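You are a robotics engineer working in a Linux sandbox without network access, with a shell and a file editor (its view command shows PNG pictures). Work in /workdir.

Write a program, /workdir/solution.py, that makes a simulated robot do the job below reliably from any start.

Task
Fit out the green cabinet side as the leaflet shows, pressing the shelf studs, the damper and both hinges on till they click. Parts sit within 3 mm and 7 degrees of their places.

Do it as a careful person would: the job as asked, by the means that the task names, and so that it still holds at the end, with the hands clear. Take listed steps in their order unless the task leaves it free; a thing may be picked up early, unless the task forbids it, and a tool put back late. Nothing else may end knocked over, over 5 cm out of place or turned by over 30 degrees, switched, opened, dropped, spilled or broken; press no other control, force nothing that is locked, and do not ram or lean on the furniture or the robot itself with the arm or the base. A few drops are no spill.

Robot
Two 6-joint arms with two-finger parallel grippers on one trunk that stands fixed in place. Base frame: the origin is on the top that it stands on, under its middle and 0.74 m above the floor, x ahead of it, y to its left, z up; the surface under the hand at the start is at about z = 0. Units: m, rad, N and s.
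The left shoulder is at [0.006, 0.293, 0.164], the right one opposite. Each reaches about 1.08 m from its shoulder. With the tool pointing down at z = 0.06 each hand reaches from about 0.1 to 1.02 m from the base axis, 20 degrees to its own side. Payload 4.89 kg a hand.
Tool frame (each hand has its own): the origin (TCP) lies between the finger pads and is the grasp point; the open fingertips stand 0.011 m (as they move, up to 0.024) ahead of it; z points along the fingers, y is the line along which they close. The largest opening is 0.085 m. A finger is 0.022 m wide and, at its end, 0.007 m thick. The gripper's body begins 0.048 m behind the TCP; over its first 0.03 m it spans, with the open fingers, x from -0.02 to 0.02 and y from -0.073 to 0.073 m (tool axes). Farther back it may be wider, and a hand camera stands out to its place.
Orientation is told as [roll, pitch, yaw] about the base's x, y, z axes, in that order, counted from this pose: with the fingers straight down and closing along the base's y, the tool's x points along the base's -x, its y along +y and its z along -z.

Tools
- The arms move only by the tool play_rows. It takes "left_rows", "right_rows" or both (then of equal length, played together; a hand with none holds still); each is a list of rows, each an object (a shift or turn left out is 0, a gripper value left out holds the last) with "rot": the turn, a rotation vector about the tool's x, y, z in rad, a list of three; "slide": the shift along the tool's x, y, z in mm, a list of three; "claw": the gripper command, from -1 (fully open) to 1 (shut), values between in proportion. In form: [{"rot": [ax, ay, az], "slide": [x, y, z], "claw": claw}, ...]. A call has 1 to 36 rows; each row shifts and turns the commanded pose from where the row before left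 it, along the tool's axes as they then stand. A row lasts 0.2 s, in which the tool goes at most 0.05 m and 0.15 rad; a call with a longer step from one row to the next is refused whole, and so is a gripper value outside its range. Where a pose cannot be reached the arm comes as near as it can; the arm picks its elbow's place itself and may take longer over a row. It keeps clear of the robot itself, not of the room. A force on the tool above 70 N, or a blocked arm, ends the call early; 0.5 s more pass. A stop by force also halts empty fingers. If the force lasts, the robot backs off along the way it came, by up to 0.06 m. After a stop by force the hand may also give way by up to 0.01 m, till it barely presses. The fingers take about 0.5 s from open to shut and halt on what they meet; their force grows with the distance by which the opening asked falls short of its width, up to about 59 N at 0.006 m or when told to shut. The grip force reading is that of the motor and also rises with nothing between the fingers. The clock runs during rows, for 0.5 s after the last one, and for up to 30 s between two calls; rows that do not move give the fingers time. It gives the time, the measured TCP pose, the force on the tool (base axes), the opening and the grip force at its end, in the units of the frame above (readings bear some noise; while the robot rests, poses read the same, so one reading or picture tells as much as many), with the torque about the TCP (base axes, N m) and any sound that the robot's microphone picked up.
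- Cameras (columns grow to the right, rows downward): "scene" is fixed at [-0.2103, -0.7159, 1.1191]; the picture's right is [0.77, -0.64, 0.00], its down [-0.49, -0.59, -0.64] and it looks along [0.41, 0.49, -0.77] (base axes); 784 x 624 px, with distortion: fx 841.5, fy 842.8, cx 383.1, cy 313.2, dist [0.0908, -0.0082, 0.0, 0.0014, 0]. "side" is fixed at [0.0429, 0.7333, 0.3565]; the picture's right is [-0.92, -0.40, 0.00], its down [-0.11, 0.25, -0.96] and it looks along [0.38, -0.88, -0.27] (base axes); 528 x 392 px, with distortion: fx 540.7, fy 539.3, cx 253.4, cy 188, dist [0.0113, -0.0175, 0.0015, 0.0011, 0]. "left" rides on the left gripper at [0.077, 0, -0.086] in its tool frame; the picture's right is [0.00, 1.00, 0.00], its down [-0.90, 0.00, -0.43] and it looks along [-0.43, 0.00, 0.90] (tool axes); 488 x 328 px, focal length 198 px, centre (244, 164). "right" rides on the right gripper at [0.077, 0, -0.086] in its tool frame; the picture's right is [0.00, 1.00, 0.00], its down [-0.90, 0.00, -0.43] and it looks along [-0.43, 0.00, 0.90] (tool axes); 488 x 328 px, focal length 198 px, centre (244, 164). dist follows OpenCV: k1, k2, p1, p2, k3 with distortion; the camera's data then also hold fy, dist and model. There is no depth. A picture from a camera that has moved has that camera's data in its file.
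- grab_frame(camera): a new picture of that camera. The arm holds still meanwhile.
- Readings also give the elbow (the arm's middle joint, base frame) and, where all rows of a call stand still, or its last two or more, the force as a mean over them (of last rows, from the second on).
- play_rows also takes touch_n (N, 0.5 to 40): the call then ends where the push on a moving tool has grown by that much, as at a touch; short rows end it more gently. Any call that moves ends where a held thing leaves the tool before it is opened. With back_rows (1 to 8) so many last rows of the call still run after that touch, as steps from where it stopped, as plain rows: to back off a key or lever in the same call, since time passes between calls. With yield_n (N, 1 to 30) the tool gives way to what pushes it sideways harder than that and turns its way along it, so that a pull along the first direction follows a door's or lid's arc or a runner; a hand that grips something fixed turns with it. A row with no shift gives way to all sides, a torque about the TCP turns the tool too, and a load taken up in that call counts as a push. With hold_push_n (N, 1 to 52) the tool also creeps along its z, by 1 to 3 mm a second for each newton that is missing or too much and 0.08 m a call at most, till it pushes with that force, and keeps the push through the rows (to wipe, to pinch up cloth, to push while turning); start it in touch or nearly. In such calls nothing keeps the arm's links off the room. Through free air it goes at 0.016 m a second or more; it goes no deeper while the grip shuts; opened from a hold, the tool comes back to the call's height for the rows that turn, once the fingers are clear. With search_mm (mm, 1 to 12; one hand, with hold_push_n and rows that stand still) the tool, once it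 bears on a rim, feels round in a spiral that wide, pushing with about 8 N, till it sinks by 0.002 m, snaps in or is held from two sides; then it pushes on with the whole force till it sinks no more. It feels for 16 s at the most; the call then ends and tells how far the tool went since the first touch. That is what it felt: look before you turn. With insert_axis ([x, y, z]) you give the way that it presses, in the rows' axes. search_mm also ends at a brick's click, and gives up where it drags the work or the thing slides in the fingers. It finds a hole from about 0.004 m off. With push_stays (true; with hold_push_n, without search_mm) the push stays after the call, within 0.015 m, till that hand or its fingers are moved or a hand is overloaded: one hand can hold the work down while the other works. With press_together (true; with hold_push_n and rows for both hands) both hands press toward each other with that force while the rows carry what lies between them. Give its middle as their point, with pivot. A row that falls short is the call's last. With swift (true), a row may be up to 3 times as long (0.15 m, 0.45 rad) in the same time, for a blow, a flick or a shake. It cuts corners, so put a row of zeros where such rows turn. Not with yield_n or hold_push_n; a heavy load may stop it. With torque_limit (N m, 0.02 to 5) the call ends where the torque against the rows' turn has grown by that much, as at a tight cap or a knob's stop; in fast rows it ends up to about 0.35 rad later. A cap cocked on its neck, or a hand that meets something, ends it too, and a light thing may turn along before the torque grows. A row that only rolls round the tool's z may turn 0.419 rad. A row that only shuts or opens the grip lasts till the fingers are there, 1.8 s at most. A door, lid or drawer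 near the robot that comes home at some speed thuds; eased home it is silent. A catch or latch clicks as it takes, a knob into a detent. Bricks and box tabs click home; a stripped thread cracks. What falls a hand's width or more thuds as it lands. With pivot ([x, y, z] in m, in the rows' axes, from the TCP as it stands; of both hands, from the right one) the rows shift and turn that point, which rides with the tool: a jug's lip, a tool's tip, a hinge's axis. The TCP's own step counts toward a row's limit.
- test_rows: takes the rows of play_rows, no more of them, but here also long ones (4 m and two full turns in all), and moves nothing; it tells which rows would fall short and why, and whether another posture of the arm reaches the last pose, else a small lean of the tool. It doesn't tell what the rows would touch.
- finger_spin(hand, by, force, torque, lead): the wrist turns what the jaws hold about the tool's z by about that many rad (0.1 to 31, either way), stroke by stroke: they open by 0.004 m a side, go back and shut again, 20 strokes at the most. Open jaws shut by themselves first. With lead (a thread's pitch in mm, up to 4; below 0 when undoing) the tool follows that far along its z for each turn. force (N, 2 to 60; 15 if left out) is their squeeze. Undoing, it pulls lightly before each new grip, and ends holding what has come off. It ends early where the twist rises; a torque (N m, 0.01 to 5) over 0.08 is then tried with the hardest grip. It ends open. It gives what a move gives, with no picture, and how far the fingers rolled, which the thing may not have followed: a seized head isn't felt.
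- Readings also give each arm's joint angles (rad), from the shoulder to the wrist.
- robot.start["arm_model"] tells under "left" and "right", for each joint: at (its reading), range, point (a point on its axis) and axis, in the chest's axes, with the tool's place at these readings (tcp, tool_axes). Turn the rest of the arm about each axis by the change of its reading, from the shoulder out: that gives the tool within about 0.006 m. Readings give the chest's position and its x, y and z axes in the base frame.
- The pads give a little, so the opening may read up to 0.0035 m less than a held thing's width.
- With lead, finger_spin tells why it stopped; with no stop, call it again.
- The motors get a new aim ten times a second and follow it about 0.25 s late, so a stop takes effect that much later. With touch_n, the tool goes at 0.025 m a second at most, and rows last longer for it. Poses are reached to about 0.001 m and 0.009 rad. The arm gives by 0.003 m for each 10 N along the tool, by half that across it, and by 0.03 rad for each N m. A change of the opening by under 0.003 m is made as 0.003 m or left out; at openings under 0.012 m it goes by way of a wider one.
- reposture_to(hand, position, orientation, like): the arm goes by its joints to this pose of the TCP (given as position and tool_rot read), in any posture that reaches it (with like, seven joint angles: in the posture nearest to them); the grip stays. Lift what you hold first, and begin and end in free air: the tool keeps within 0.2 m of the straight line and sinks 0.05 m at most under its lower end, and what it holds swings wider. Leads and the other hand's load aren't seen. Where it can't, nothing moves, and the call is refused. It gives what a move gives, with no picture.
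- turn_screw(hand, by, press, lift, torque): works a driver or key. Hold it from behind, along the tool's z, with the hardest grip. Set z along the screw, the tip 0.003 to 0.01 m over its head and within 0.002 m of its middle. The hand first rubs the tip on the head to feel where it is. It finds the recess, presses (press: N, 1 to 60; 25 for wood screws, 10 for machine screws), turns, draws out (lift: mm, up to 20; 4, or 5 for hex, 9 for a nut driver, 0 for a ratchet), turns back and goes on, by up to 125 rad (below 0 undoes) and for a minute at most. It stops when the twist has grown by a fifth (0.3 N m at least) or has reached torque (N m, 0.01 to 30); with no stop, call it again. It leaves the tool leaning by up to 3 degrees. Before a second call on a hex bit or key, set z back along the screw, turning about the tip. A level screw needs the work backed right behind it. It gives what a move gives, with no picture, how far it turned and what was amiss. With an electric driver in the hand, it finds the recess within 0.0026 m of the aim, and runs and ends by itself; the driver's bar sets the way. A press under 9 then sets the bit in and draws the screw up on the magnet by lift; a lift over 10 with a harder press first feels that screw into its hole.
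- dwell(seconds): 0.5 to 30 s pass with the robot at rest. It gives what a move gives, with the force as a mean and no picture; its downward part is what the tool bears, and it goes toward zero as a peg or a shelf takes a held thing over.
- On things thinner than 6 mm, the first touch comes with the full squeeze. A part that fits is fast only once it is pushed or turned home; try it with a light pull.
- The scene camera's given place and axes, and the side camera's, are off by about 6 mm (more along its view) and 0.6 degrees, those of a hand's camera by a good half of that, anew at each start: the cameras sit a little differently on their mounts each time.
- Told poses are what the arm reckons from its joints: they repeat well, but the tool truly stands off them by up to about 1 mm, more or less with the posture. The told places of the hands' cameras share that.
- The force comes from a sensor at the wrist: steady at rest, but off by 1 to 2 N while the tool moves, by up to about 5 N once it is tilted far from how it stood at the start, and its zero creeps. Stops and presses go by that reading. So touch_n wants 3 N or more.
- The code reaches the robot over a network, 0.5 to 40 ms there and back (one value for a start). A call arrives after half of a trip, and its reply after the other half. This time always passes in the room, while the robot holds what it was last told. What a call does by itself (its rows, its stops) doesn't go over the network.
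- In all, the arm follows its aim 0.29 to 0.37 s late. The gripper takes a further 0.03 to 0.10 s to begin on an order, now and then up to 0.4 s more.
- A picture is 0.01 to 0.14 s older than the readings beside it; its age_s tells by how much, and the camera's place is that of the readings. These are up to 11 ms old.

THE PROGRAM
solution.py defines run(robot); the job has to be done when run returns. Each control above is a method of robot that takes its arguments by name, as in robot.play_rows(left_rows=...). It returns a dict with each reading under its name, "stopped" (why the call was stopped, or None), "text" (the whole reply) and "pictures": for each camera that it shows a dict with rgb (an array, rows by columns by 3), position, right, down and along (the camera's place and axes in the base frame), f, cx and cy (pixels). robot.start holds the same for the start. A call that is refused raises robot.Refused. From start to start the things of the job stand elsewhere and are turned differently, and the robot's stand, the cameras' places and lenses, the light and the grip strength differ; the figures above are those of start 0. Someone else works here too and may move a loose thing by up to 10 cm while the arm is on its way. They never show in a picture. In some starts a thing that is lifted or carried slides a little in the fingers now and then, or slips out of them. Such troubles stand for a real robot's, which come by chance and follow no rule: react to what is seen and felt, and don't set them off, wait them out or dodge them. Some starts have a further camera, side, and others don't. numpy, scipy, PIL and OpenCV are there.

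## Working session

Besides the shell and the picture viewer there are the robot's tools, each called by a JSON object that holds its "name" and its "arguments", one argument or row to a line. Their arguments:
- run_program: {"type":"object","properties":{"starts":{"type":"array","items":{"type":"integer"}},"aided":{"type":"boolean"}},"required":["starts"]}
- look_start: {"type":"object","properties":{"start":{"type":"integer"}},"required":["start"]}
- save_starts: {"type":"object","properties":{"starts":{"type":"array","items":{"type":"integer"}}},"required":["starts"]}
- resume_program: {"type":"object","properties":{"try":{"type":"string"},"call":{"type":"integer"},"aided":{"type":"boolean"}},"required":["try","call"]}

Start 0 reads:
time_s: 0.0
left_position: [0.5575, 0.061, 0.3192]
left_tool_rot: [0.0, 0.0, 0.002]
left_wrist_force: [0.0, 0.0, 0.0]
left_moment: [0.0, 0.0, 0.0]
left_gripper_width: 0.0853
left_gripper_force: 0.1
left_joint angles: [0.405, 0.255, 0.0, 1.353, 1.606, 1.571, 0.407]
left_elbow: [0.156, 0.3709, 0.5749]
right_position: [0.46, -0.3764, 0.3189]
right_tool_rot: [0.0, 0.002, 0.0]
right_wrist_force: [0.0, 0.0, 0.0]
right_moment: [0.0, 0.0, 0.0]
right_gripper_width: 0.0853
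right_gripper_force: 0.1
right_joint angles: [-0.23, -0.267, 0.0, 1.871, 1.602, 1.571, -0.23]
right_elbow: [-0.047, -0.3881, 0.574]
chest position: [0.0001, 0.0001, 0.1639]
chest axes: [[1.0, 0.0, 0.0], [0.0, 1.0, 0.0], [0.0, 0.0, 1.0]]
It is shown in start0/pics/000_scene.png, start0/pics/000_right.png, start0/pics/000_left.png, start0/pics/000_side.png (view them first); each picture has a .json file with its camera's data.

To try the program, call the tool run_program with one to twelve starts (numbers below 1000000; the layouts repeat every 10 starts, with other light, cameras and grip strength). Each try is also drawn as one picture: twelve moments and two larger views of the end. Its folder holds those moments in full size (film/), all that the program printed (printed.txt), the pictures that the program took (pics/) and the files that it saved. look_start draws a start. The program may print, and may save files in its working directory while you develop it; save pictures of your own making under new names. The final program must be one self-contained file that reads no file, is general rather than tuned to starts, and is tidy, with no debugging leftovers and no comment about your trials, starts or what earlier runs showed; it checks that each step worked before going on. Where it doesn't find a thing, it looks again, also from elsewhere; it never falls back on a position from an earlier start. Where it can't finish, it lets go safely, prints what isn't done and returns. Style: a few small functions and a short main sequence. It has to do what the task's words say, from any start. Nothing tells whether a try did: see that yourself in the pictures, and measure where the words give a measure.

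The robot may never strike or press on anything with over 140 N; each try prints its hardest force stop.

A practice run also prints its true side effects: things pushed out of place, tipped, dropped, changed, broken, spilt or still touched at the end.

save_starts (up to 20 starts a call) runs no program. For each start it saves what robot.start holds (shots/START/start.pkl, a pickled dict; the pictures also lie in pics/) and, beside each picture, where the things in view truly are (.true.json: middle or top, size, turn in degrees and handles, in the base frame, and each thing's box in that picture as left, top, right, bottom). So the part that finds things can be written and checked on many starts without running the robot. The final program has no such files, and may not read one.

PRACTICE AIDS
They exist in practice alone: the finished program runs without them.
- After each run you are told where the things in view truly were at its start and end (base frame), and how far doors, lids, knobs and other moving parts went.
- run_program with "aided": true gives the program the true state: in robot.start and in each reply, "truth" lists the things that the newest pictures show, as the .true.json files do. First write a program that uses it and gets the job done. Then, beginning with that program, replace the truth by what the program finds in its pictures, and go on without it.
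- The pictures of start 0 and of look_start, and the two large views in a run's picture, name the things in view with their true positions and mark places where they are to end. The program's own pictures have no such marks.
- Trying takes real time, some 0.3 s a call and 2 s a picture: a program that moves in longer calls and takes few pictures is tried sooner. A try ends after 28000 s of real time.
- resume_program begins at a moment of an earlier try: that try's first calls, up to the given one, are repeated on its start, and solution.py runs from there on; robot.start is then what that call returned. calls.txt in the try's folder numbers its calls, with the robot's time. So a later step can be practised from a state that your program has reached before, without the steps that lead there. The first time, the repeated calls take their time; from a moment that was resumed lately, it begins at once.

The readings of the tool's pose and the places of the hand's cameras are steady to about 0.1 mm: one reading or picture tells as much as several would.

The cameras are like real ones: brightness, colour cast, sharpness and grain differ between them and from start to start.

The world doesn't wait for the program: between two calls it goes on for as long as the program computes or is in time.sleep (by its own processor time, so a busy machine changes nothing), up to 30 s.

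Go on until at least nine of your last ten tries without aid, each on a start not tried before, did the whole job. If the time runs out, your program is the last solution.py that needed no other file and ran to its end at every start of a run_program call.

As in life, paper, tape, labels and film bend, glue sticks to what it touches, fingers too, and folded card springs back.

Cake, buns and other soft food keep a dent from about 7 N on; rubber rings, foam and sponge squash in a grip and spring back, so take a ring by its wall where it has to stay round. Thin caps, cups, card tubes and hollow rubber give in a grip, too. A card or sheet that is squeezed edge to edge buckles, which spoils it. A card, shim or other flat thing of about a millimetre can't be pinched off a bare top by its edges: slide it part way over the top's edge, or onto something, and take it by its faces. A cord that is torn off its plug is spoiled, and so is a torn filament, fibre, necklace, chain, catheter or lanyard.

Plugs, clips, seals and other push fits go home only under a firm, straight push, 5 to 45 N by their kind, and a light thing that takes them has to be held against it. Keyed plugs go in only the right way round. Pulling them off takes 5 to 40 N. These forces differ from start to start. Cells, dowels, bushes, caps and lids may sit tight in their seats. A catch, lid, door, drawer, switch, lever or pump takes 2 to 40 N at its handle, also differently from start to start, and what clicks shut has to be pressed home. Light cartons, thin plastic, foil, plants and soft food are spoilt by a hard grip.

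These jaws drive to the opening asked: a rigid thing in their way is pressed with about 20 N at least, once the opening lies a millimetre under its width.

```bash
cd /workdir; ls -laR . | head -60; cat start0/pics/*.json; nproc; free -g; python3 -c "import cv2, numpy, scipy; print(cv2.__version__, numpy.__version__, scipy.__version__)"
```

```text
.:
total 16
drwxr-xr-x  4 agent agent 4096 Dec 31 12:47 .
drwxr-xr-x 22 root  root  4096 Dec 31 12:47 ..
drwxr-xr-x  2 agent agent 4096 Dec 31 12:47 pics
drwxr-xr-x  3 agent agent 4096 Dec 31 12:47 start0

./pics:
total 8
drwxr-xr-x 2 agent agent 4096 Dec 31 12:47 .
drwxr-xr-x 4 agent agent 4096 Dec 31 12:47 ..

./start0:
total 12
drwxr-xr-x 3 agent agent 4096 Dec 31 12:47 .
drwxr-xr-x 4 agent agent 4096 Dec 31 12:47 ..
drwxr-xr-x 2 agent agent 4096 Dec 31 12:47 pics

./start0/pics:
total 1352
drwxr-xr-x 2 agent agent   4096 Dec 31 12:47 .
drwxr-xr-x 3 agent agent   4096 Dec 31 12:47 ..
-rw-r--r-- 1 agent agent    194 Jan  1  1970 000_left.json
-rw-r--r-- 1 agent agent 194435 Jan  1  1970 000_left.png
-rw-r--r-- 1 agent agent    195 Jan  1  1970 000_right.json
-rw-r--r-- 1 agent agent 205872 Jan  1  1970 000_right.png
-rw-r--r-- 1 agent agent    272 Jan  1  1970 000_scene.json
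-rw-r--r-- 1 agent agent 634634 Jan  1  1970 000_scene.png
-rw-r--r-- 1 agent agent    275 Jan  1  1970 000_side.json
-rw-r--r-- 1 agent agent 319329 Jan  1  1970 000_side.png
{"position": [0.4804, 0.0615, 0.406], "right": [-0.0019, 1.0, -0.0006], "down": [0.9029, 0.002, 0.4299], "along": [0.4299, 0.0002, -0.9029], "f": 197.5, "cx": 244.0, "cy": 164.0, "age_s": 0.039}{"position": [0.3835, -0.3762, 0.4052], "right": [-0.0004, 1.0, -0.0001], "down": [0.903, 0.0004, 0.4294], "along": [0.4294, 0.0002, -0.903], "f": 197.5, "cx": 244.0, "cy": 164.0, "age_s": 0.036}{"position": [-0.2103, -0.7159, 1.1191], "right": [0.77, -0.638, 0.0], "down": [-0.4927, -0.5946, -0.6354], "along": [0.4054, 0.4892, -0.7722], "f": 841.5, "cx": 383.1, "cy": 313.2, "fy": 842.8, "dist": [0.0908, -0.0082, 0.0, 0.0014, 0], "model": "radial", "age_s": 0.021}{"position": [0.0429, 0.7333, 0.3565], "right": [-0.9173, -0.3983, 0.0], "down": [-0.1094, 0.2519, -0.9615], "along": [0.383, -0.882, -0.2747], "f": 540.7, "cx": 253.4, "cy": 188.0, "fy": 539.3, "dist": [0.0113, -0.0175, 0.0015, 0.0011, 0], "model": "radial", "age_s": 0.038}2
               total        used        free      shared  buff/cache   available
Mem:               3           0           3           0           0           3
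Swap:              0           0           0
4.12.0 2.3.5 1.16.1
```

View /workdir/start0/pics/000_scene.png

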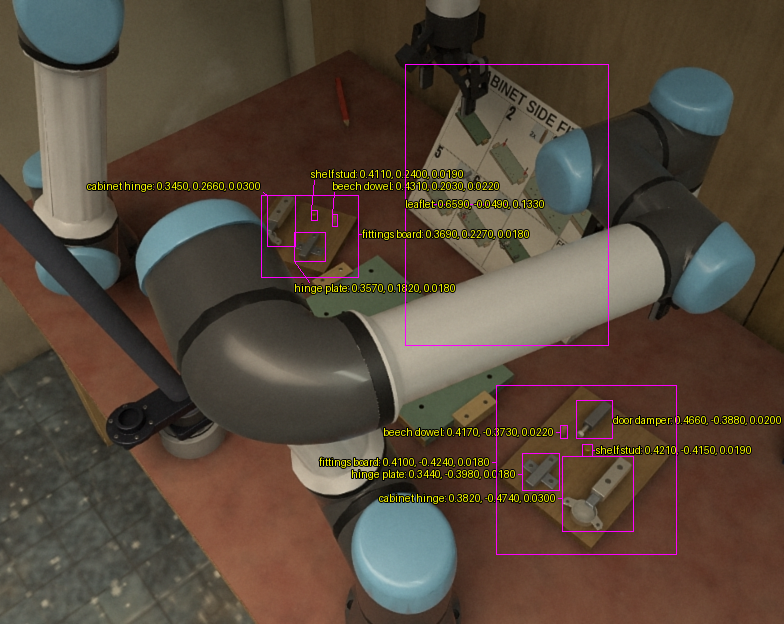

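View /workdir/start0/pics/000_right.png

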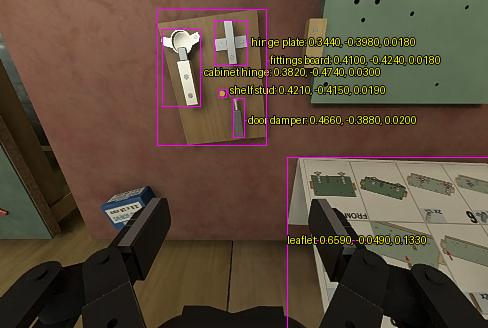

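View /workdir/start0/pics/000_left.png

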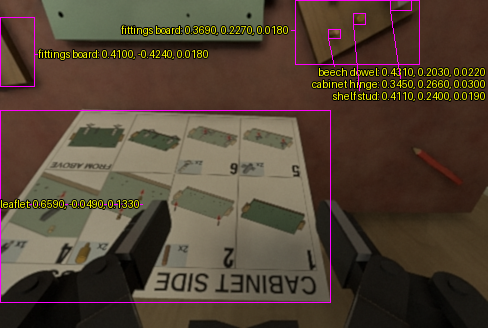

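View /workdir/start0/pics/000_side.png

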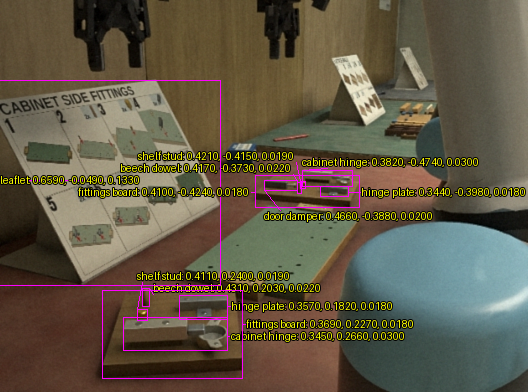

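{"name": "save_starts", "arguments": {
  "starts": [0,1,2,3,4,5,6,7,8,9,10,11,12,13,14,15,16,17,18,19]
}}

```text
shots/0: start.pkl, pics/000_scene.true.json, pics/000_right.true.json, pics/000_left.true.json, pics/000_side.true.json
shots/1: start.pkl, pics/000_scene.true.json, pics/000_right.true.json, pics/000_left.true.json, pics/000_side.true.json
shots/2: start.pkl, pics/000_scene.true.json, pics/000_right.true.json, pics/000_left.true.json, pics/000_side.true.json
shots/3: start.pkl, pics/000_scene.true.json, pics/000_right.true.json, pics/000_left.true.json, pics/000_side.true.json
shots/4: start.pkl, pics/000_scene.true.json, pics/000_right.true.json, pics/000_left.true.json, pics/000_side.true.json
shots/5: start.pkl, pics/000_scene.true.json, pics/000_right.true.json, pics/000_left.true.json, pics/000_side.true.json
shots/6: start.pkl, pics/000_scene.true.json, pics/000_right.true.json, pics/000_left.true.json, pics/000_side.true.json
shots/7: start.pkl, pics/000_scene.true.json, pics/000_right.true.json, pics/000_left.true.json, pics/000_side.true.json
shots/8: start.pkl, pics/000_scene.true.json, pics/000_right.true.json, pics/000_left.true.json, pics/000_side.true.json
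shots/9: start.pkl, pics/000_scene.true.json, pics/000_right.true.json, pics/000_left.true.json, pics/000_side.true.json
shots/10: start.pkl, pics/000_scene.true.json, pics/000_right.true.json, pics/000_left.true.json, pics/000_side.true.json
shots/11: start.pkl, pics/000_scene.true.json, pics/000_right.true.json, pics/000_left.true.json, pics/000_side.true.json
shots/12: start.pkl, pics/000_scene.true.json, pics/000_right.true.json, pics/000_left.true.json, pics/000_side.true.json
shots/13: start.pkl, pics/000_scene.true.json, pics/000_right.true.json, pics/000_left.true.json, pics/000_side.true.json
shots/14: start.pkl, pics/000_scene.true.json, pics/000_right.true.json, pics/000_left.true.json, pics/000_side.true.json
shots/15: start.pkl, pics/000_scene.true.json, pics/000_right.true.json, pics/000_left.true.json, pics/000_side.true.json
shots/16: start.pkl, pics/000_scene.true.json, pics/000_right.true.json, pics/000_left.true.json, pics/000_side.true.json
shots/17: start.pkl, pics/000_scene.true.json, pics/000_right.true.json, pics/000_left.true.json, pics/000_side.true.json
shots/18: start.pkl, pics/000_scene.true.json, pics/000_right.true.json, pics/000_left.true.json, pics/000_side.true.json
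shots/19: start.pkl, pics/000_scene.true.json, pics/000_right.true.json, pics/000_left.true.json, pics/000_side.true.json
```

{"name": "look_start", "arguments": {
  "start": 1
}}

```text
time_s: 0.0
left_position: [0.5594, 0.0418, 0.3519]
left_tool_rot: [0.0, 0.0, 0.0]
left_wrist_force: [0.0, 0.0, 0.0]
left_moment: [0.0, 0.0, 0.0]
left_gripper_width: 0.0851
left_gripper_force: 0.1
left_joint angles: [0.433, 0.288, 0.0, 1.227, 1.515, 1.571, 0.431]
left_elbow: [0.1659, 0.3631, 0.572]
right_position: [0.6532, -0.2818, 0.2721]
right_tool_rot: [0.0, 0.0, 0.0]
right_wrist_force: [0.0, 0.0, 0.0]
right_moment: [0.0, 0.0, 0.0]
right_gripper_width: 0.0851
right_gripper_force: 0.0
right_joint angles: [0.007, 0.255, 0.0, 1.473, 1.728, 1.571, 0.007]
right_elbow: [0.167, -0.412, 0.5751]
chest position: [-0.0001, 0.0, 0.1639]
chest axes: [[1.0, 0.0, 0.0], [0.0, 1.0, 0.0], [0.0, 0.0, 1.0]]
pictures: runs/002_start1/pics/000_scene.png, runs/002_start1/pics/000_right.png, runs/002_start1/pics/000_left.png, runs/002_start1/pics/000_side.png
```

```bash
cd /workdir; ls shots/0/pics; for c in scene right left side; do echo $c; cat shots/0/pics/000_$c.true.json; echo; done; python3 -c "
import pickle
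d=pickle.load(open('shots/0/start.pkl','rb'))
for k,v in d.items():
    if k=='pictures':
        for c,p in v.items(): print(c,{a:(b if a!='rgb' else b.shape) for a,b in p.items()})
    else: print(k,repr(v))
"
```

```text
000_left.json
000_left.png
000_left.true.json
000_right.json
000_right.png
000_right.true.json
000_scene.json
000_scene.png
000_scene.true.json
000_side.json
000_side.png
000_side.true.json
scene
{"time_s": 0.0, "things": [{"name": "hinge plate", "centre": [0.357, 0.182, 0.018], "size": [0.054, 0.062, 0.024], "yaw": -62.0, "tilt": 0, "foot_top_z": [0.006, 0.03], "box": [294, 232, 325, 261]}, {"name": "beech dowel", "centre": [0.431, 0.203, 0.022], "size": [0.008, 0.008, 0.035], "yaw": -62.0, "tilt": 0, "foot_top_z": [0.004, 0.039], "box": [332, 214, 337, 226]}, {"name": "hinge plate", "centre": [0.344, -0.398, 0.018], "size": [0.054, 0.062, 0.024], "yaw": -83.0, "tilt": 0, "foot_top_z": [0.006, 0.03], "box": [522, 453, 559, 490]}, {"name": "beech dowel", "centre": [0.417, -0.373, 0.022], "size": [0.008, 0.008, 0.035], "yaw": -83.0, "tilt": 0, "foot_top_z": [0.004, 0.039], "box": [560, 425, 567, 438]}, {"name": "cabinet hinge", "centre": [0.345, 0.266, 0.03], "size": [0.064, 0.116, 0.027], "yaw": -62.0, "tilt": 0, "foot_top_z": [0.016, 0.043], "box": [267, 195, 295, 246]}, {"name": "shelf stud", "centre": [0.411, 0.24, 0.019], "size": [0.012, 0.012, 0.023], "yaw": -62.0, "tilt": 0, "foot_top_z": [0.007, 0.03], "box": [311, 210, 317, 220]}, {"name": "cabinet hinge", "centre": [0.382, -0.474, 0.03], "size": [0.064, 0.116, 0.027], "yaw": -83.0, "tilt": 0, "foot_top_z": [0.016, 0.043], "box": [562, 456, 633, 531]}, {"name": "shelf stud", "centre": [0.421, -0.415, 0.019], "size": [0.012, 0.012, 0.023], "yaw": -83.0, "tilt": 0, "foot_top_z": [0.007, 0.03],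 "box": [582, 444, 592, 456]}, {"name": "door damper", "centre": [0.466, -0.388, 0.02], "size": [0.016, 0.073, 0.027], "yaw": -83.0, "tilt": 0, "foot_top_z": [0.006, 0.033], "box": [576, 400, 612, 438]}, {"name": "leaflet", "centre": [0.659, -0.049, 0.133], "size": [0.42, 0.193, 0.265], "yaw": -92.0, "tilt": 0, "foot_top_z": [0.0, 0.265], "box": [405, 64, 608, 345]}, {"name": "fittings board", "centre": [0.41, -0.424, 0.018], "size": [0.164, 0.212, 0.036], "yaw": -83.0, "tilt": 0, "foot_top_z": [0.0, 0.036], "box": [496, 385, 676, 554]}, {"name": "fittings board", "centre": [0.369, 0.227, 0.018], "size": [0.164, 0.15, 0.036], "yaw": -62.0, "tilt": 0, "foot_top_z": [0.0, 0.036], "box": [261, 195, 358, 277]}]}
right
{"time_s": 0.0, "things": [{"name": "hinge plate", "centre": [0.357, 0.182, 0.018], "size": [0.054, 0.062, 0.024], "yaw": -62.0, "tilt": 0, "foot_top_z": [0.006, 0.03]}, {"name": "beech dowel", "centre": [0.431, 0.203, 0.022], "size": [0.008, 0.008, 0.035], "yaw": -62.0, "tilt": 0, "foot_top_z": [0.004, 0.039]}, {"name": "hinge plate", "centre": [0.344, -0.398, 0.018], "size": [0.054, 0.062, 0.024], "yaw": -83.0, "tilt": 0, "foot_top_z": [0.006, 0.03], "box": [214, 20, 247, 65]}, {"name": "beech dowel", "centre": [0.417, -0.373, 0.022], "size": [0.008, 0.008, 0.035], "yaw": -83.0, "tilt": 0, "foot_top_z": [0.004, 0.039]}, {"name": "cabinet hinge", "centre": [0.345, 0.266, 0.03], "size": [0.064, 0.116, 0.027], "yaw": -62.0, "tilt": 0, "foot_top_z": [0.016, 0.043]}, {"name": "shelf stud", "centre": [0.411, 0.24, 0.019], "size": [0.012, 0.012, 0.023], "yaw": -62.0, "tilt": 0, "foot_top_z": [0.007, 0.03]}, {"name": "cabinet hinge", "centre": [0.382, -0.474, 0.03], "size": [0.064, 0.116, 0.027], "yaw": -83.0, "tilt": 0, "foot_top_z": [0.016, 0.043], "box": [162, 29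, 200, 106]}, {"name": "shelf stud", "centre": [0.421, -0.415, 0.019], "size": [0.012, 0.012, 0.023], "yaw": -83.0, "tilt": 0, "foot_top_z": [0.007, 0.03], "box": [219, 89, 226, 97]}, {"name": "door damper", "centre": [0.466, -0.388, 0.02], "size": [0.016, 0.073, 0.027], "yaw": -83.0, "tilt": 0, "foot_top_z": [0.006, 0.033], "box": [233, 98, 244, 137]}, {"name": "leaflet", "centre": [0.659, -0.049, 0.133], "size": [0.42, 0.193, 0.265], "yaw": -92.0, "tilt": 0, "foot_top_z": [0.0, 0.265], "box": [287, 157, 488, 328]}, {"name": "fittings board", "centre": [0.41, -0.424, 0.018], "size": [0.164, 0.212, 0.036], "yaw": -83.0, "tilt": 0, "foot_top_z": [0.0, 0.036], "box": [157, 9, 266, 145]}, {"name": "fittings board", "centre": [0.369, 0.227, 0.018], "size": [0.164, 0.15, 0.036], "yaw": -62.0, "tilt": 0, "foot_top_z": [0.0, 0.036]}]}
left
{"time_s": 0.0, "things": [{"name": "hinge plate", "centre": [0.357, 0.182, 0.018], "size": [0.054, 0.062, 0.024], "yaw": -62.0, "tilt": 0, "foot_top_z": [0.006, 0.03]}, {"name": "beech dowel", "centre": [0.431, 0.203, 0.022], "size": [0.008, 0.008, 0.035], "yaw": -62.0, "tilt": 0, "foot_top_z": [0.004, 0.039], "box": [328, 29, 340, 38]}, {"name": "hinge plate", "centre": [0.344, -0.398, 0.018], "size": [0.054, 0.062, 0.024], "yaw": -83.0, "tilt": 0, "foot_top_z": [0.006, 0.03]}, {"name": "beech dowel", "centre": [0.417, -0.373, 0.022], "size": [0.008, 0.008, 0.035], "yaw": -83.0, "tilt": 0, "foot_top_z": [0.004, 0.039]}, {"name": "cabinet hinge", "centre": [0.345, 0.266, 0.03], "size": [0.064, 0.116, 0.027], "yaw": -62.0, "tilt": 0, "foot_top_z": [0.016, 0.043], "box": [390, 0, 411, 10]}, {"name": "shelf stud", "centre": [0.411, 0.24, 0.019], "size": [0.012, 0.012, 0.023], "yaw": -62.0, "tilt": 0, "foot_top_z": [0.007, 0.03], "box": [353, 13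, 365, 24]}, {"name": "cabinet hinge", "centre": [0.382, -0.474, 0.03], "size": [0.064, 0.116, 0.027], "yaw": -83.0, "tilt": 0, "foot_top_z": [0.016, 0.043]}, {"name": "shelf stud", "centre": [0.421, -0.415, 0.019], "size": [0.012, 0.012, 0.023], "yaw": -83.0, "tilt": 0, "foot_top_z": [0.007, 0.03]}, {"name": "door damper", "centre": [0.466, -0.388, 0.02], "size": [0.016, 0.073, 0.027], "yaw": -83.0, "tilt": 0, "foot_top_z": [0.006, 0.033]}, {"name": "leaflet", "centre": [0.659, -0.049, 0.133], "size": [0.42, 0.193, 0.265], "yaw": -92.0, "tilt": 0, "foot_top_z": [0.0, 0.265], "box": [0, 110, 330, 302]}, {"name": "fittings board", "centre": [0.41, -0.424, 0.018], "size": [0.164, 0.212, 0.036], "yaw": -83.0, "tilt": 0, "foot_top_z": [0.0, 0.036], "box": [0, 17, 34, 86]}, {"name": "fittings board", "centre": [0.369, 0.227, 0.018], "size": [0.164, 0.15, 0.036], "yaw": -62.0, "tilt": 0, "foot_top_z": [0.0, 0.036], "box": [295, 0, 419, 64]}]}
side
{"time_s": 0.0, "things": [{"name": "hinge plate", "centre": [0.357, 0.182, 0.018], "size": [0.054, 0.062, 0.024], "yaw": -62.0, "tilt": 0, "foot_top_z": [0.006, 0.03], "box": [179, 295, 227, 319]}, {"name": "beech dowel", "centre": [0.431, 0.203, 0.022], "size": [0.008, 0.008, 0.035], "yaw": -62.0, "tilt": 0, "foot_top_z": [0.004, 0.039], "box": [142, 288, 149, 306]}, {"name": "hinge plate", "centre": [0.344, -0.398, 0.018], "size": [0.054, 0.062, 0.024], "yaw": -83.0, "tilt": 0, "foot_top_z": [0.006, 0.03], "box": [320, 186, 348, 196]}, {"name": "beech dowel", "centre": [0.417, -0.373, 0.022], "size": [0.008, 0.008, 0.035], "yaw": -83.0, "tilt": 0, "foot_top_z": [0.004, 0.039], "box": [297, 182, 301, 193]}, {"name": "cabinet hinge", "centre": [0.345, 0.266, 0.03], "size": [0.064, 0.116, 0.027], "yaw": -62.0, "tilt": 0, "foot_top_z":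 [0.016, 0.043], "box": [123, 317, 227, 350]}, {"name": "shelf stud", "centre": [0.411, 0.24, 0.019], "size": [0.012, 0.012, 0.023], "yaw": -62.0, "tilt": 0, "foot_top_z": [0.007, 0.03], "box": [137, 309, 147, 320]}, {"name": "cabinet hinge", "centre": [0.382, -0.474, 0.03], "size": [0.064, 0.116, 0.027], "yaw": -83.0, "tilt": 0, "foot_top_z": [0.016, 0.043], "box": [302, 170, 352, 186]}, {"name": "shelf stud", "centre": [0.421, -0.415, 0.019], "size": [0.012, 0.012, 0.023], "yaw": -83.0, "tilt": 0, "foot_top_z": [0.007, 0.03], "box": [300, 181, 305, 188]}, {"name": "door damper", "centre": [0.466, -0.388, 0.02], "size": [0.016, 0.073, 0.027], "yaw": -83.0, "tilt": 0, "foot_top_z": [0.006, 0.033], "box": [264, 180, 297, 190]}, {"name": "leaflet", "centre": [0.659, -0.049, 0.133], "size": [0.42, 0.193, 0.265], "yaw": -92.0, "tilt": 0, "foot_top_z": [0.0, 0.265], "box": [-14, 80, 220, 285]}, {"name": "fittings board", "centre": [0.41, -0.424, 0.018], "size": [0.164, 0.212, 0.036], "yaw": -83.0, "tilt": 0, "foot_top_z": [0.0, 0.036], "box": [255, 175, 359, 207]}, {"name": "fittings board", "centre": [0.369, 0.227, 0.018], "size": [0.164, 0.15, 0.036], "yaw": -62.0, "tilt": 0, "foot_top_z": [0.0, 0.036], "box": [102, 290, 242, 378]}]}
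stopped None
text 'time_s: 0.0\nleft_position: [0.5575, 0.061, 0.3192]\nleft_tool_rot: [0.0, 0.0, 0.002]\nleft_wrist_force: [0.0, 0.0, 0.0]\nleft_moment: [0.0, 0.0, 0.0]\nleft_gripper_width: 0.0853\nleft_gripper_force: 0.1\nleft_joint angles: [0.405, 0.255, 0.0, 1.353, 1.606, 1.571, 0.407]\nleft_elbow: [0.156, 0.3709, 0.5749]\nright_position: [0.46, -0.3764, 0.3189]\nright_tool_rot: [0.0, 0.002, 0.0]\nright_wrist_force: [0.0, 0.0, 0.0]\nright_moment: [0.0, 0.0, 0.0]\nright_gripper_width: 0.0853\nright_gripper_force: 0.1\nright_joint angles: [-0.23, -0.267, 0.0, 1.871, 1.602, 1.571, -0.23]\nright_elbow: [-0.047, -0.3881, 0.574]\nchest position: [0.0001, 0.0001, 0.1639]\nchest axes: [[1.0, 0.0, 0.0], [0.0, 1.0, 0.0], [0.0, 0.0, 1.0]]'
time_s 0.0
left_position [0.5575, 0.061, 0.3192]
left_tool_rot [0.0, 0.0, 0.002]
left_wrist_force [0.0, 0.0, 0.0]
left_moment [0.0, 0.0, 0.0]
left_gripper_width 0.0853
left_gripper_force 0.1
left_joint angles [0.405, 0.255, 0.0, 1.353, 1.606, 1.571, 0.407]
left_elbow [0.156, 0.3709, 0.5749]
right_position [0.46, -0.3764, 0.3189]
right_tool_rot [0.0, 0.002, 0.0]
right_wrist_force [0.0, 0.0, 0.0]
right_moment [0.0, 0.0, 0.0]
right_gripper_width 0.0853
right_gripper_force 0.1
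right_joint angles [-0.23, -0.267, 0.0, 1.871, 1.602, 1.571, -0.23]
right_elbow [-0.047, -0.3881, 0.574]
chest position [0.0001, 0.0001, 0.1639]
chest axes [[1.0, 0.0, 0.0], [0.0, 1.0, 0.0], [0.0, 0.0, 1.0]]
scene {'position': array([-0.2103, -0.7159,  1.1191]), 'right': array([ 0.77 , -0.638,  0.   ]), 'down': array([-0.4927, -0.5946, -0.6354]), 'along': array([ 0.4054,  0.4892, -0.7722]), 'f': 841.5, 'cx': 383.1, 'cy': 313.2, 'fy': 842.8, 'dist': array([ 0.0908, -0.0082,  0.    ,  0.0014,  0.    ]), 'model': 'radial', 'age_s': 0.021, 'rgb': (624, 784, 3)}
right {'position': array([ 0.3835, -0.3762,  0.4052]), 'right': array([-4.e-04,  1.e+00, -1.e-04]), 'down': array([9.030e-01, 4.000e-04, 4.294e-01]), 'along': array([ 4.294e-01,  2.000e-04, -9.030e-01]), 'f': 197.5, 'cx': 244.0, 'cy': 164.0, 'age_s': 0.036, 'rgb': (328, 488, 3)}
left {'position': array([0.4804, 0.0615, 0.406 ]), 'right': array([-1.9e-03,  1.0e+00, -6.0e-04]), 'down': array([0.9029, 0.002 , 0.4299]), 'along': array([ 4.299e-01,  2.000e-04, -9.029e-01]), 'f': 197.5, 'cx': 244.0, 'cy': 164.0, 'age_s': 0.039, 'rgb': (328, 488, 3)}
side {'position': array([0.0429, 0.7333, 0.3565]), 'right': array([-0.9173, -0.3983,  0.    ]), 'down': array([-0.1094,  0.2519, -0.9615]), 'along': array([ 0.383 , -0.882 , -0.2747]), 'f': 540.7, 'cx': 253.4, 'cy': 188.0, 'fy': 539.3, 'dist': array([ 0.0113, -0.0175,  0.0015,  0.0011,  0.    ]), 'model': 'radial', 'age_s': 0.038, 'rgb': (392, 528, 3)}
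arm_model {'left': {'at': [0.40474, 0.25482, 0.0, 1.35193, 1.6064, 1.5708, 0.40649], 'range': [[-2.96706, 2.96706], [-1.65806, 1.95477], [0.0, 0.0], [0.03491, 2.86234], [-1.15192, 4.76475], [-2.96706, 2.96706], [-3.05433, 3.05433]], 'point': [[0.06, 0.42, 0.0], [0.0056, 0.2932, 0.0], [0.0056, 0.2932, 0.0], [0.1557, 0.3714, 0.4113], [0.5158, 0.2171, 0.3972], [0.4658, 0.1003, 0.3972], [0.5577, 0.061, 0.2972]], 'axis': [[0.0, 0.0, -1.0], [0.3939, 0.9192, 0.0], [0.0, 0.0, 0.0], [0.3939, 0.9192, 0.0], [-0.3939, -0.9192, 0.0], [0.9192, -0.3939, -0.0004], [0.0004, -0.0001, 1.0]], 'slides': [False, False, False, False, False, False, False], 'tcp': [0.5576, 0.061, 0.1551], 'tool_axes': [[-1.0, -0.0017, 0.0004], [-0.0017, 1.0, 0.0001], [-0.0004, 0.0001, -1.0]]}, 'right': {'at': [-0.23073, -0.26651, 0.0, 1.87047, 1.60274, 1.57062, -0.23108], 'range': [[-2.96706, 2.96706], [-1.65806, 1.95477], [0.0, 0.0], [0.03491, 2.86234], [-1.15192, 4.76475], [-2.96706, 2.96706], [-3.05433, 3.05433]], 'point': [[0.06, -0.42, 0.0], [0.0916, -0.2857, 0.0], [0.0916, -0.2857, 0.0], [-0.0474, -0.3876, 0.41], [0.334, -0.4772, 0.3971], [0.3631, -0.3536, 0.3971], [0.4603, -0.3764, 0.297]], 'axis': [[0.0, 0.0, 1.0], [0.2288, 0.9735, 0.0], [0.0, 0.0, 0.0], [0.2288, 0.9735, 0.0], [-0.2288, -0.9735, 0.0], [-0.9735, 0.2288, 0.0011], [-0.0011, 0.0004, -1.0]], 'slides': [False, False, False, False, False, False, False], 'tcp': [0.4602, -0.3764, 0.1549], 'tool_axes': [[-1.0, -0.0002, 0.0011], [-0.0002, 1.0, 0.0004], [-0.0011, 0.0004, -1.0]]}}
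```

View /workdir/runs/002_start1/pics/000_scene.png

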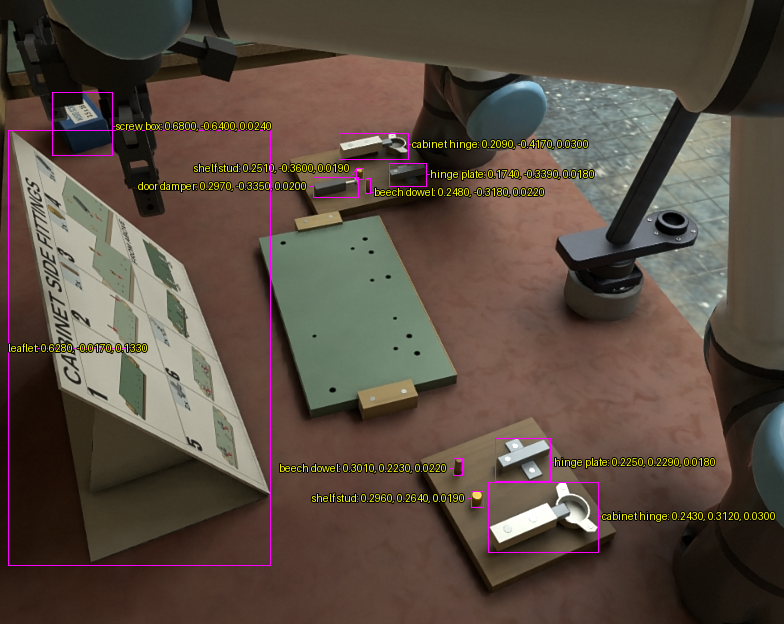

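```bash
cd /workdir; mkdir -p dev view; cat > dev/sheet.py <<'E'
import sys, cv2, numpy as np
def sheet(paths, out, cols, w=None):
    ims=[cv2.imread(p) if isinstance(p,str) else p for p in paths]
    if w: ims=[cv2.resize(i,(w,int(i.shape[0]*w/i.shape[1])),interpolation=cv2.INTER_AREA if w<i.shape[1] else cv2.INTER_CUBIC) for i in ims]
    H=max(i.shape[0] for i in ims); W=max(i.shape[1] for i in ims)
    rows=(len(ims)+cols-1)//cols
    S=np.zeros((rows*H,cols*W,3),np.uint8)
    for k,i in enumerate(ims): S[k//cols*H:k//cols*H+i.shape[0],k%cols*W:k%cols*W+i.shape[1]]=i
    cv2.imwrite(out,S)
if __name__=='__main__':
    sheet(sys.argv[4:],sys.argv[1],int(sys.argv[2]),int(sys.argv[3]) or None)
E
python3 dev/sheet.py view/a.png 3 640 shots/{2,3,4,5,6,7,8,9,10}/pics/000_scene.png
python3 - <<'E'
import json,pickle
for s in range(20):
    d=pickle.load(open(f'shots/{s}/start.pkl','rb'))
    print(s,d['left_position'],d['right_position'],d['left_tool_rot'],d['right_tool_rot'],d['chest position'],list(d['pictures']), d['pictures']['scene']['position'], d['pictures']['left']['f'], d['pictures']['right']['f'], d['pictures']['left']['rgb'].shape, d['pictures']['left'].get('dist'))
    T={}
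    for c in d['pictures']:
        for t in json.load(open(f'shots/{s}/pics/000_{c}.true.json'))['things']:
            T[(t['name'],tuple(t['centre']))]=t
    for k,t in sorted(T.items()):
        if s<3 or t['name'] not in ('beech dowel','shelf stud','hinge plate','cabinet hinge'): print('    ',t['name'],t['centre'],t['size'],t['yaw'])
E
```

```text
0 [0.5575, 0.061, 0.3192] [0.46, -0.3764, 0.3189] [0.0, 0.0, 0.002] [0.0, 0.002, 0.0] [0.0001, 0.0001, 0.1639] ['scene', 'right', 'left', 'side'] [-0.2103 -0.7159  1.1191] 197.5 197.5 (328, 488, 3) None
     beech dowel [0.417, -0.373, 0.022] [0.008, 0.008, 0.035] -83.0
     beech dowel [0.431, 0.203, 0.022] [0.008, 0.008, 0.035] -62.0
     cabinet hinge [0.345, 0.266, 0.03] [0.064, 0.116, 0.027] -62.0
     cabinet hinge [0.382, -0.474, 0.03] [0.064, 0.116, 0.027] -83.0
     door damper [0.466, -0.388, 0.02] [0.016, 0.073, 0.027] -83.0
     fittings board [0.369, 0.227, 0.018] [0.164, 0.15, 0.036] -62.0
     fittings board [0.41, -0.424, 0.018] [0.164, 0.212, 0.036] -83.0
     hinge plate [0.344, -0.398, 0.018] [0.054, 0.062, 0.024] -83.0
     hinge plate [0.357, 0.182, 0.018] [0.054, 0.062, 0.024] -62.0
     leaflet [0.659, -0.049, 0.133] [0.42, 0.193, 0.265] -92.0
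     shelf stud [0.411, 0.24, 0.019] [0.012, 0.012, 0.023] -62.0
     shelf stud [0.421, -0.415, 0.019] [0.012, 0.012, 0.023] -83.0
1 [0.5594, 0.0418, 0.3519] [0.6532, -0.2818, 0.2721] [0.0, 0.0, 0.0] [0.0, 0.0, 0.0] [-0.0001, 0.0, 0.1639] ['scene', 'right', 'left', 'side'] [0.5303 0.6759 0.766 ] 197.5 197.5 (328, 488, 3) None
     beech dowel [0.248, -0.318, 0.022] [0.008, 0.008, 0.035] -86.0
     beech dowel [0.301, 0.223, 0.022] [0.008, 0.008, 0.035] -83.0
     cabinet hinge [0.209, -0.417, 0.03] [0.064, 0.116, 0.027] -86.0
     cabinet hinge [0.243, 0.312, 0.03] [0.064, 0.116, 0.027] -83.0
     door damper [0.297, -0.335, 0.02] [0.016, 0.073, 0.027] -86.0
     hinge plate [0.174, -0.339, 0.018] [0.054, 0.062, 0.024] -86.0
     hinge plate [0.225, 0.229, 0.018] [0.054, 0.062, 0.024] -83.0
     leaflet [0.628, -0.017, 0.133] [0.42, 0.193, 0.265] -84.0
     screw box [0.68, -0.64, 0.024] [0.1, 0.068, 0.048] -73.0
     shelf stud [0.251, -0.36, 0.019] [0.012, 0.012, 0.023] -86.0
     shelf stud [0.296, 0.264, 0.019] [0.012, 0.012, 0.023] -83.0
2 [0.388, -0.0225, 0.3316] [0.1471, -0.7828, 0.3413] [0.0, 0.0, 0.0] [0.0, 0.0, 0.0] [0.0002, -0.0001, 0.164] ['scene', 'right', 'left', 'side'] [ 0.5511 -0.9727  0.8181] 197.5 197.5 (328, 488, 3) None
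     beech dowel [0.243, 0.175, 0.022] [0.008, 0.008, 0.035] -91.0
     beech dowel [0.336, -0.368, 0.022] [0.008, 0.008, 0.035] -87.0
     cabinet hinge [0.2, 0.272, 0.03] [0.064, 0.116, 0.027] -91.0
     cabinet hinge [0.294, -0.466, 0.03] [0.064, 0.116, 0.027] -87.0
     door damper [0.384, -0.386, 0.02] [0.016, 0.073, 0.027] -87.0
     fittings board [0.202, 0.226, 0.018] [0.164, 0.15, 0.036] -91.0
     hinge plate [0.169, 0.192, 0.018] [0.054, 0.062, 0.024] -91.0
     hinge plate [0.262, -0.388, 0.018] [0.054, 0.062, 0.024] -87.0
     leaflet [0.631, -0.115, 0.133] [0.42, 0.193, 0.265] -80.0
     shelf stud [0.244, 0.217, 0.019] [0.012, 0.012, 0.023] -91.0
     shelf stud [0.338, -0.41, 0.019] [0.012, 0.012, 0.023] -87.0
3 [0.5612, 0.0069, 0.3148] [0.5531, -0.5201, 0.3312] [0.0, 0.0, 0.0] [-0.001, -0.002, -0.002] [-0.0, 0.0001, 0.164] ['scene', 'right', 'left', 'side'] [0.2586 0.7172 1.2387] 197.5 197.5 (328, 488, 3) None
     door damper [0.4, -0.329, 0.02] [0.016, 0.073, 0.027] -87.0
     fittings board [0.342, -0.362, 0.018] [0.164, 0.212, 0.036] -87.0
     leaflet [0.652, -0.17, 0.133] [0.42, 0.193, 0.265] -99.0
     screw box [0.68, -0.64, 0.024] [0.1, 0.068, 0.048] -73.0
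4 [0.5607, -0.0009, 0.3442] [0.5228, -0.4507, 0.3014] [0.0, 0.0, 0.0] [0.0, 0.0, 0.0] [-0.0001, -0.0, 0.164] ['scene', 'right', 'left', 'side'] [ 0.1813 -0.8606  0.621 ] 197.5 197.5 (328, 488, 3) None
     door damper [0.386, -0.336, 0.02] [0.016, 0.073, 0.027] -74.0
     fittings board [0.337, -0.381, 0.018] [0.164, 0.212, 0.036] -74.0
     leaflet [0.633, -0.016, 0.133] [0.42, 0.193, 0.265] -81.0
     screw box [0.68, -0.64, 0.024] [0.1, 0.068, 0.048] -73.0
5 [0.4746, -0.0219, 0.2621] [0.1401, -0.7868, 0.3175] [0.0, 0.002, 0.003] [-0.002, 0.002, 0.0] [0.0001, -0.0001, 0.1639] ['scene', 'right', 'left', 'side'] [ 0.5786 -1.0375  0.7283] 197.5 197.5 (328, 488, 3) None
     door damper [0.38, -0.392, 0.02] [0.016, 0.073, 0.027] -73.0
     leaflet [0.644, -0.059, 0.133] [0.42, 0.193, 0.265] -86.0
6 [0.5614, -0.0105, 0.3274] [0.5271, -0.587, 0.267] [0.0, -0.002, 0.0] [0.0, 0.0, 0.0] [0.0, -0.0, 0.164] ['scene', 'right', 'left', 'side'] [ 0.4237 -1.4332  1.3406] 197.5 197.5 (328, 488, 3) None
     door damper [0.418, -0.32, 0.02] [0.016, 0.073, 0.027] -71.0
     fittings board [0.371, -0.368, 0.018] [0.164, 0.212, 0.036] -71.0
     leaflet [0.639, -0.098, 0.133] [0.42, 0.193, 0.265] -97.0
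     screw box [0.68, -0.64, 0.024] [0.1, 0.068, 0.048] -73.0
7 [0.4726, -0.0443, 0.2623] [0.5048, -0.5111, 0.3091] [0.0, 0.0, 0.0] [0.0, 0.0, 0.0] [0.0001, 0.0, 0.1642] ['scene', 'right', 'left', 'side'] [ 0.1963 -0.9733  1.1495] 197.5 197.5 (328, 488, 3) None
     door damper [0.387, -0.363, 0.02] [0.016, 0.073, 0.027] -92.0
     fittings board [0.327, -0.392, 0.018] [0.164, 0.212, 0.036] -92.0
     leaflet [0.636, -0.125, 0.133] [0.42, 0.193, 0.265] -95.0
     screw box [0.68, -0.64, 0.024] [0.1, 0.068, 0.048] -73.0
8 [0.4731, -0.0433, 0.2597] [0.4078, -0.4914, 0.3415] [0.0, 0.0, 0.0] [-0.002, 0.0, 0.002] [0.0002, 0.0001, 0.164] ['scene', 'right', 'left', 'side'] [ 0.639  -0.9844  1.0481] 197.5 197.5 (328, 488, 3) None
     door damper [0.432, -0.398, 0.02] [0.016, 0.073, 0.027] -86.0
     fittings board [0.374, -0.431, 0.018] [0.164, 0.212, 0.036] -86.0
     leaflet [0.629, -0.068, 0.133] [0.42, 0.193, 0.265] -71.0
     screw box [0.68, -0.64, 0.024] [0.1, 0.068, 0.048] -73.0
9 [0.5601, 0.0326, 0.3181] [0.5725, -0.4574, 0.2479] [0.0, 0.0, 0.001] [0.0, -0.002, 0.0] [-0.0002, 0.0002, 0.1639] ['scene', 'right', 'left', 'side'] [-0.508  -0.7933  0.885 ] 197.5 197.5 (328, 488, 3) None
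     door damper [0.372, -0.332, 0.02] [0.016, 0.073, 0.027] -65.0
     fittings board [0.33, -0.385, 0.018] [0.164, 0.212, 0.036] -66.0
     fittings board [0.41, 0.266, 0.018] [0.164, 0.15, 0.036] -110.0
     leaflet [0.643, -0.19, 0.133] [0.42, 0.193, 0.265] -93.0
     screw box [0.68, -0.64, 0.024] [0.1, 0.068, 0.048] -73.0
10 [0.5582, 0.058, 0.351] [0.474, -0.5475, 0.2924] [0.0, 0.0, 0.0] [-0.002, -0.002, -0.003] [0.0, -0.0001, 0.164] ['scene', 'right', 'left', 'side'] [0.0927 0.6428 0.6435] 197.5 197.5 (328, 488, 3) None
     door damper [0.466, -0.388, 0.02] [0.016, 0.073, 0.027] -84.0
     fittings board [0.369, 0.227, 0.018] [0.164, 0.15, 0.036] -62.0
     fittings board [0.41, -0.425, 0.018] [0.164, 0.212, 0.036] -84.0
     leaflet [0.659, -0.049, 0.133] [0.42, 0.193, 0.265] -92.0
     screw box [0.68, -0.64, 0.024] [0.1, 0.068, 0.048] -73.0
11 [0.4742, -0.0221, 0.273] [0.6532, -0.2819, 0.2716] [0.0, 0.0, 0.0] [0.0, 0.0, 0.0] [0.0, 0.0003, 0.1641] ['scene', 'right', 'left', 'side'] [ 0.4753 -0.5961  0.9545] 197.5 197.5 (328, 488, 3) None
     door damper [0.297, -0.335, 0.02] [0.016, 0.073, 0.027] -86.0
     leaflet [0.628, -0.017, 0.133] [0.42, 0.193, 0.265] -84.0
     screw box [0.68, -0.64, 0.024] [0.1, 0.068, 0.048] -73.0
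12 [0.473, -0.0448, 0.2747] [0.1732, -0.8002, 0.3276] [0.0, -0.002, 0.002] [0.0, 0.0, 0.0] [-0.0, 0.0001, 0.164] ['scene', 'right', 'left', 'side'] [ 0.5903 -1.17    1.1345] 197.5 197.5 (328, 488, 3) None
     door damper [0.384, -0.386, 0.02] [0.016, 0.073, 0.027] -87.0
     leaflet [0.631, -0.115, 0.133] [0.42, 0.193, 0.265] -80.0
13 [0.4745, 0.0175, 0.2847] [0.4376, -0.4233, 0.2697] [0.0, 0.0, 0.001] [0.002, -0.001, 0.0] [-0.0, -0.0, 0.164] ['scene', 'right', 'left', 'side'] [0.1888 0.7144 1.2094] 197.5 197.5 (328, 488, 3) None
     door damper [0.4, -0.329, 0.02] [0.016, 0.073, 0.027] -87.0
     fittings board [0.198, 0.235, 0.018] [0.164, 0.15, 0.036] -85.0
     fittings board [0.342, -0.362, 0.018] [0.164, 0.212, 0.036] -87.0
     leaflet [0.652, -0.17, 0.133] [0.42, 0.193, 0.265] -99.0
     screw box [0.68, -0.64, 0.024] [0.1, 0.068, 0.048] -73.0
14 [0.5584, 0.051, 0.2801] [0.5351, -0.4699, 0.2956] [0.0, 0.002, 0.0] [0.0, 0.002, 0.0] [-0.0, 0.0001, 0.164] ['scene', 'right', 'left', 'side'] [ 0.1049 -0.8548  0.6428] 197.5 197.5 (328, 488, 3) None
     door damper [0.386, -0.336, 0.02] [0.016, 0.073, 0.027] -74.0
     fittings board [0.337, -0.381, 0.018] [0.164, 0.212, 0.036] -74.0
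     fittings board [0.372, 0.273, 0.018] [0.164, 0.15, 0.036] -61.0
     leaflet [0.633, -0.016, 0.133] [0.42, 0.193, 0.265] -81.0
     screw box [0.68, -0.64, 0.024] [0.1, 0.068, 0.048] -73.0
15 [0.553, -0.0952, 0.2695] [0.1713, -0.8116, 0.3499] [0.0, 0.0, 0.0] [0.0, 0.0, 0.0] [0.0001, -0.0002, 0.1638] ['scene', 'right', 'left', 'side'] [ 0.6097 -1.0442  1.2568] 197.5 197.5 (328, 488, 3) None
     door damper [0.38, -0.392, 0.02] [0.016, 0.073, 0.027] -73.0
     leaflet [0.644, -0.059, 0.133] [0.42, 0.193, 0.265] -86.0
16 [0.3882, -0.0168, 0.3483] [0.4139, -0.4623, 0.2789] [0.0, 0.0, -0.002] [0.0, 0.0, 0.0] [0.0, 0.0, 0.1641] ['scene', 'right', 'left', 'side'] [0.5869 0.5299 0.7511] 197.5 197.5 (328, 488, 3) None
     door damper [0.418, -0.32, 0.02] [0.016, 0.073, 0.027] -71.0
     fittings board [0.371, -0.368, 0.018] [0.164, 0.212, 0.036] -71.0
     leaflet [0.639, -0.098, 0.133] [0.42, 0.193, 0.265] -97.0
     screw box [0.68, -0.64, 0.024] [0.1, 0.068, 0.048] -73.0
17 [0.5582, 0.0545, 0.2976] [0.5015, -0.457, 0.2604] [0.002, 0.001, 0.0] [0.0, 0.0, 0.002] [-0.0001, 0.0, 0.1638] ['scene', 'right', 'left', 'side'] [0.2607 0.528  0.8898] 197.5 197.5 (328, 488, 3) None
     door damper [0.387, -0.363, 0.02] [0.016, 0.073, 0.027] -92.0
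     fittings board [0.327, -0.392, 0.018] [0.164, 0.212, 0.036] -92.0
     leaflet [0.636, -0.125, 0.133] [0.42, 0.193, 0.265] -95.0
     screw box [0.68, -0.64, 0.024] [0.1, 0.068, 0.048] -73.0
18 [0.5606, 0.0227, 0.2654] [0.4836, -0.601, 0.3482] [0.0, 0.0, 0.0] [0.0, 0.0, 0.0] [0.0, -0.0001, 0.1639] ['scene', 'right', 'left', 'side'] [0.1476 0.7175 0.6757] 197.5 197.5 (328, 488, 3) None
     door damper [0.432, -0.398, 0.02] [0.016, 0.073, 0.027] -86.0
     fittings board [0.374, -0.431, 0.018] [0.164, 0.212, 0.036] -86.0
     leaflet [0.629, -0.068, 0.133] [0.42, 0.193, 0.265] -71.0
     screw box [0.68, -0.64, 0.024] [0.1, 0.068, 0.048] -73.0
19 [0.5511, 0.1044, 0.3192] [0.5113, -0.4568, 0.2768] [0.0, 0.0, 0.0] [0.0, 0.0, 0.0] [0.0, 0.0001, 0.1639] ['scene', 'right', 'left', 'side'] [-0.2077 -1.0825  0.8152] 197.5 197.5 (328, 488, 3) None
     door damper [0.372, -0.332, 0.02] [0.016, 0.073, 0.027] -65.0
     fittings board [0.33, -0.385, 0.018] [0.164, 0.212, 0.036] -66.0
     fittings board [0.41, 0.266, 0.018] [0.164, 0.15, 0.036] -110.0
     leaflet [0.643, -0.19, 0.133] [0.42, 0.193, 0.265] -93.0
     screw box [0.68, -0.64, 0.024] [0.1, 0.068, 0.048] -73.0
```

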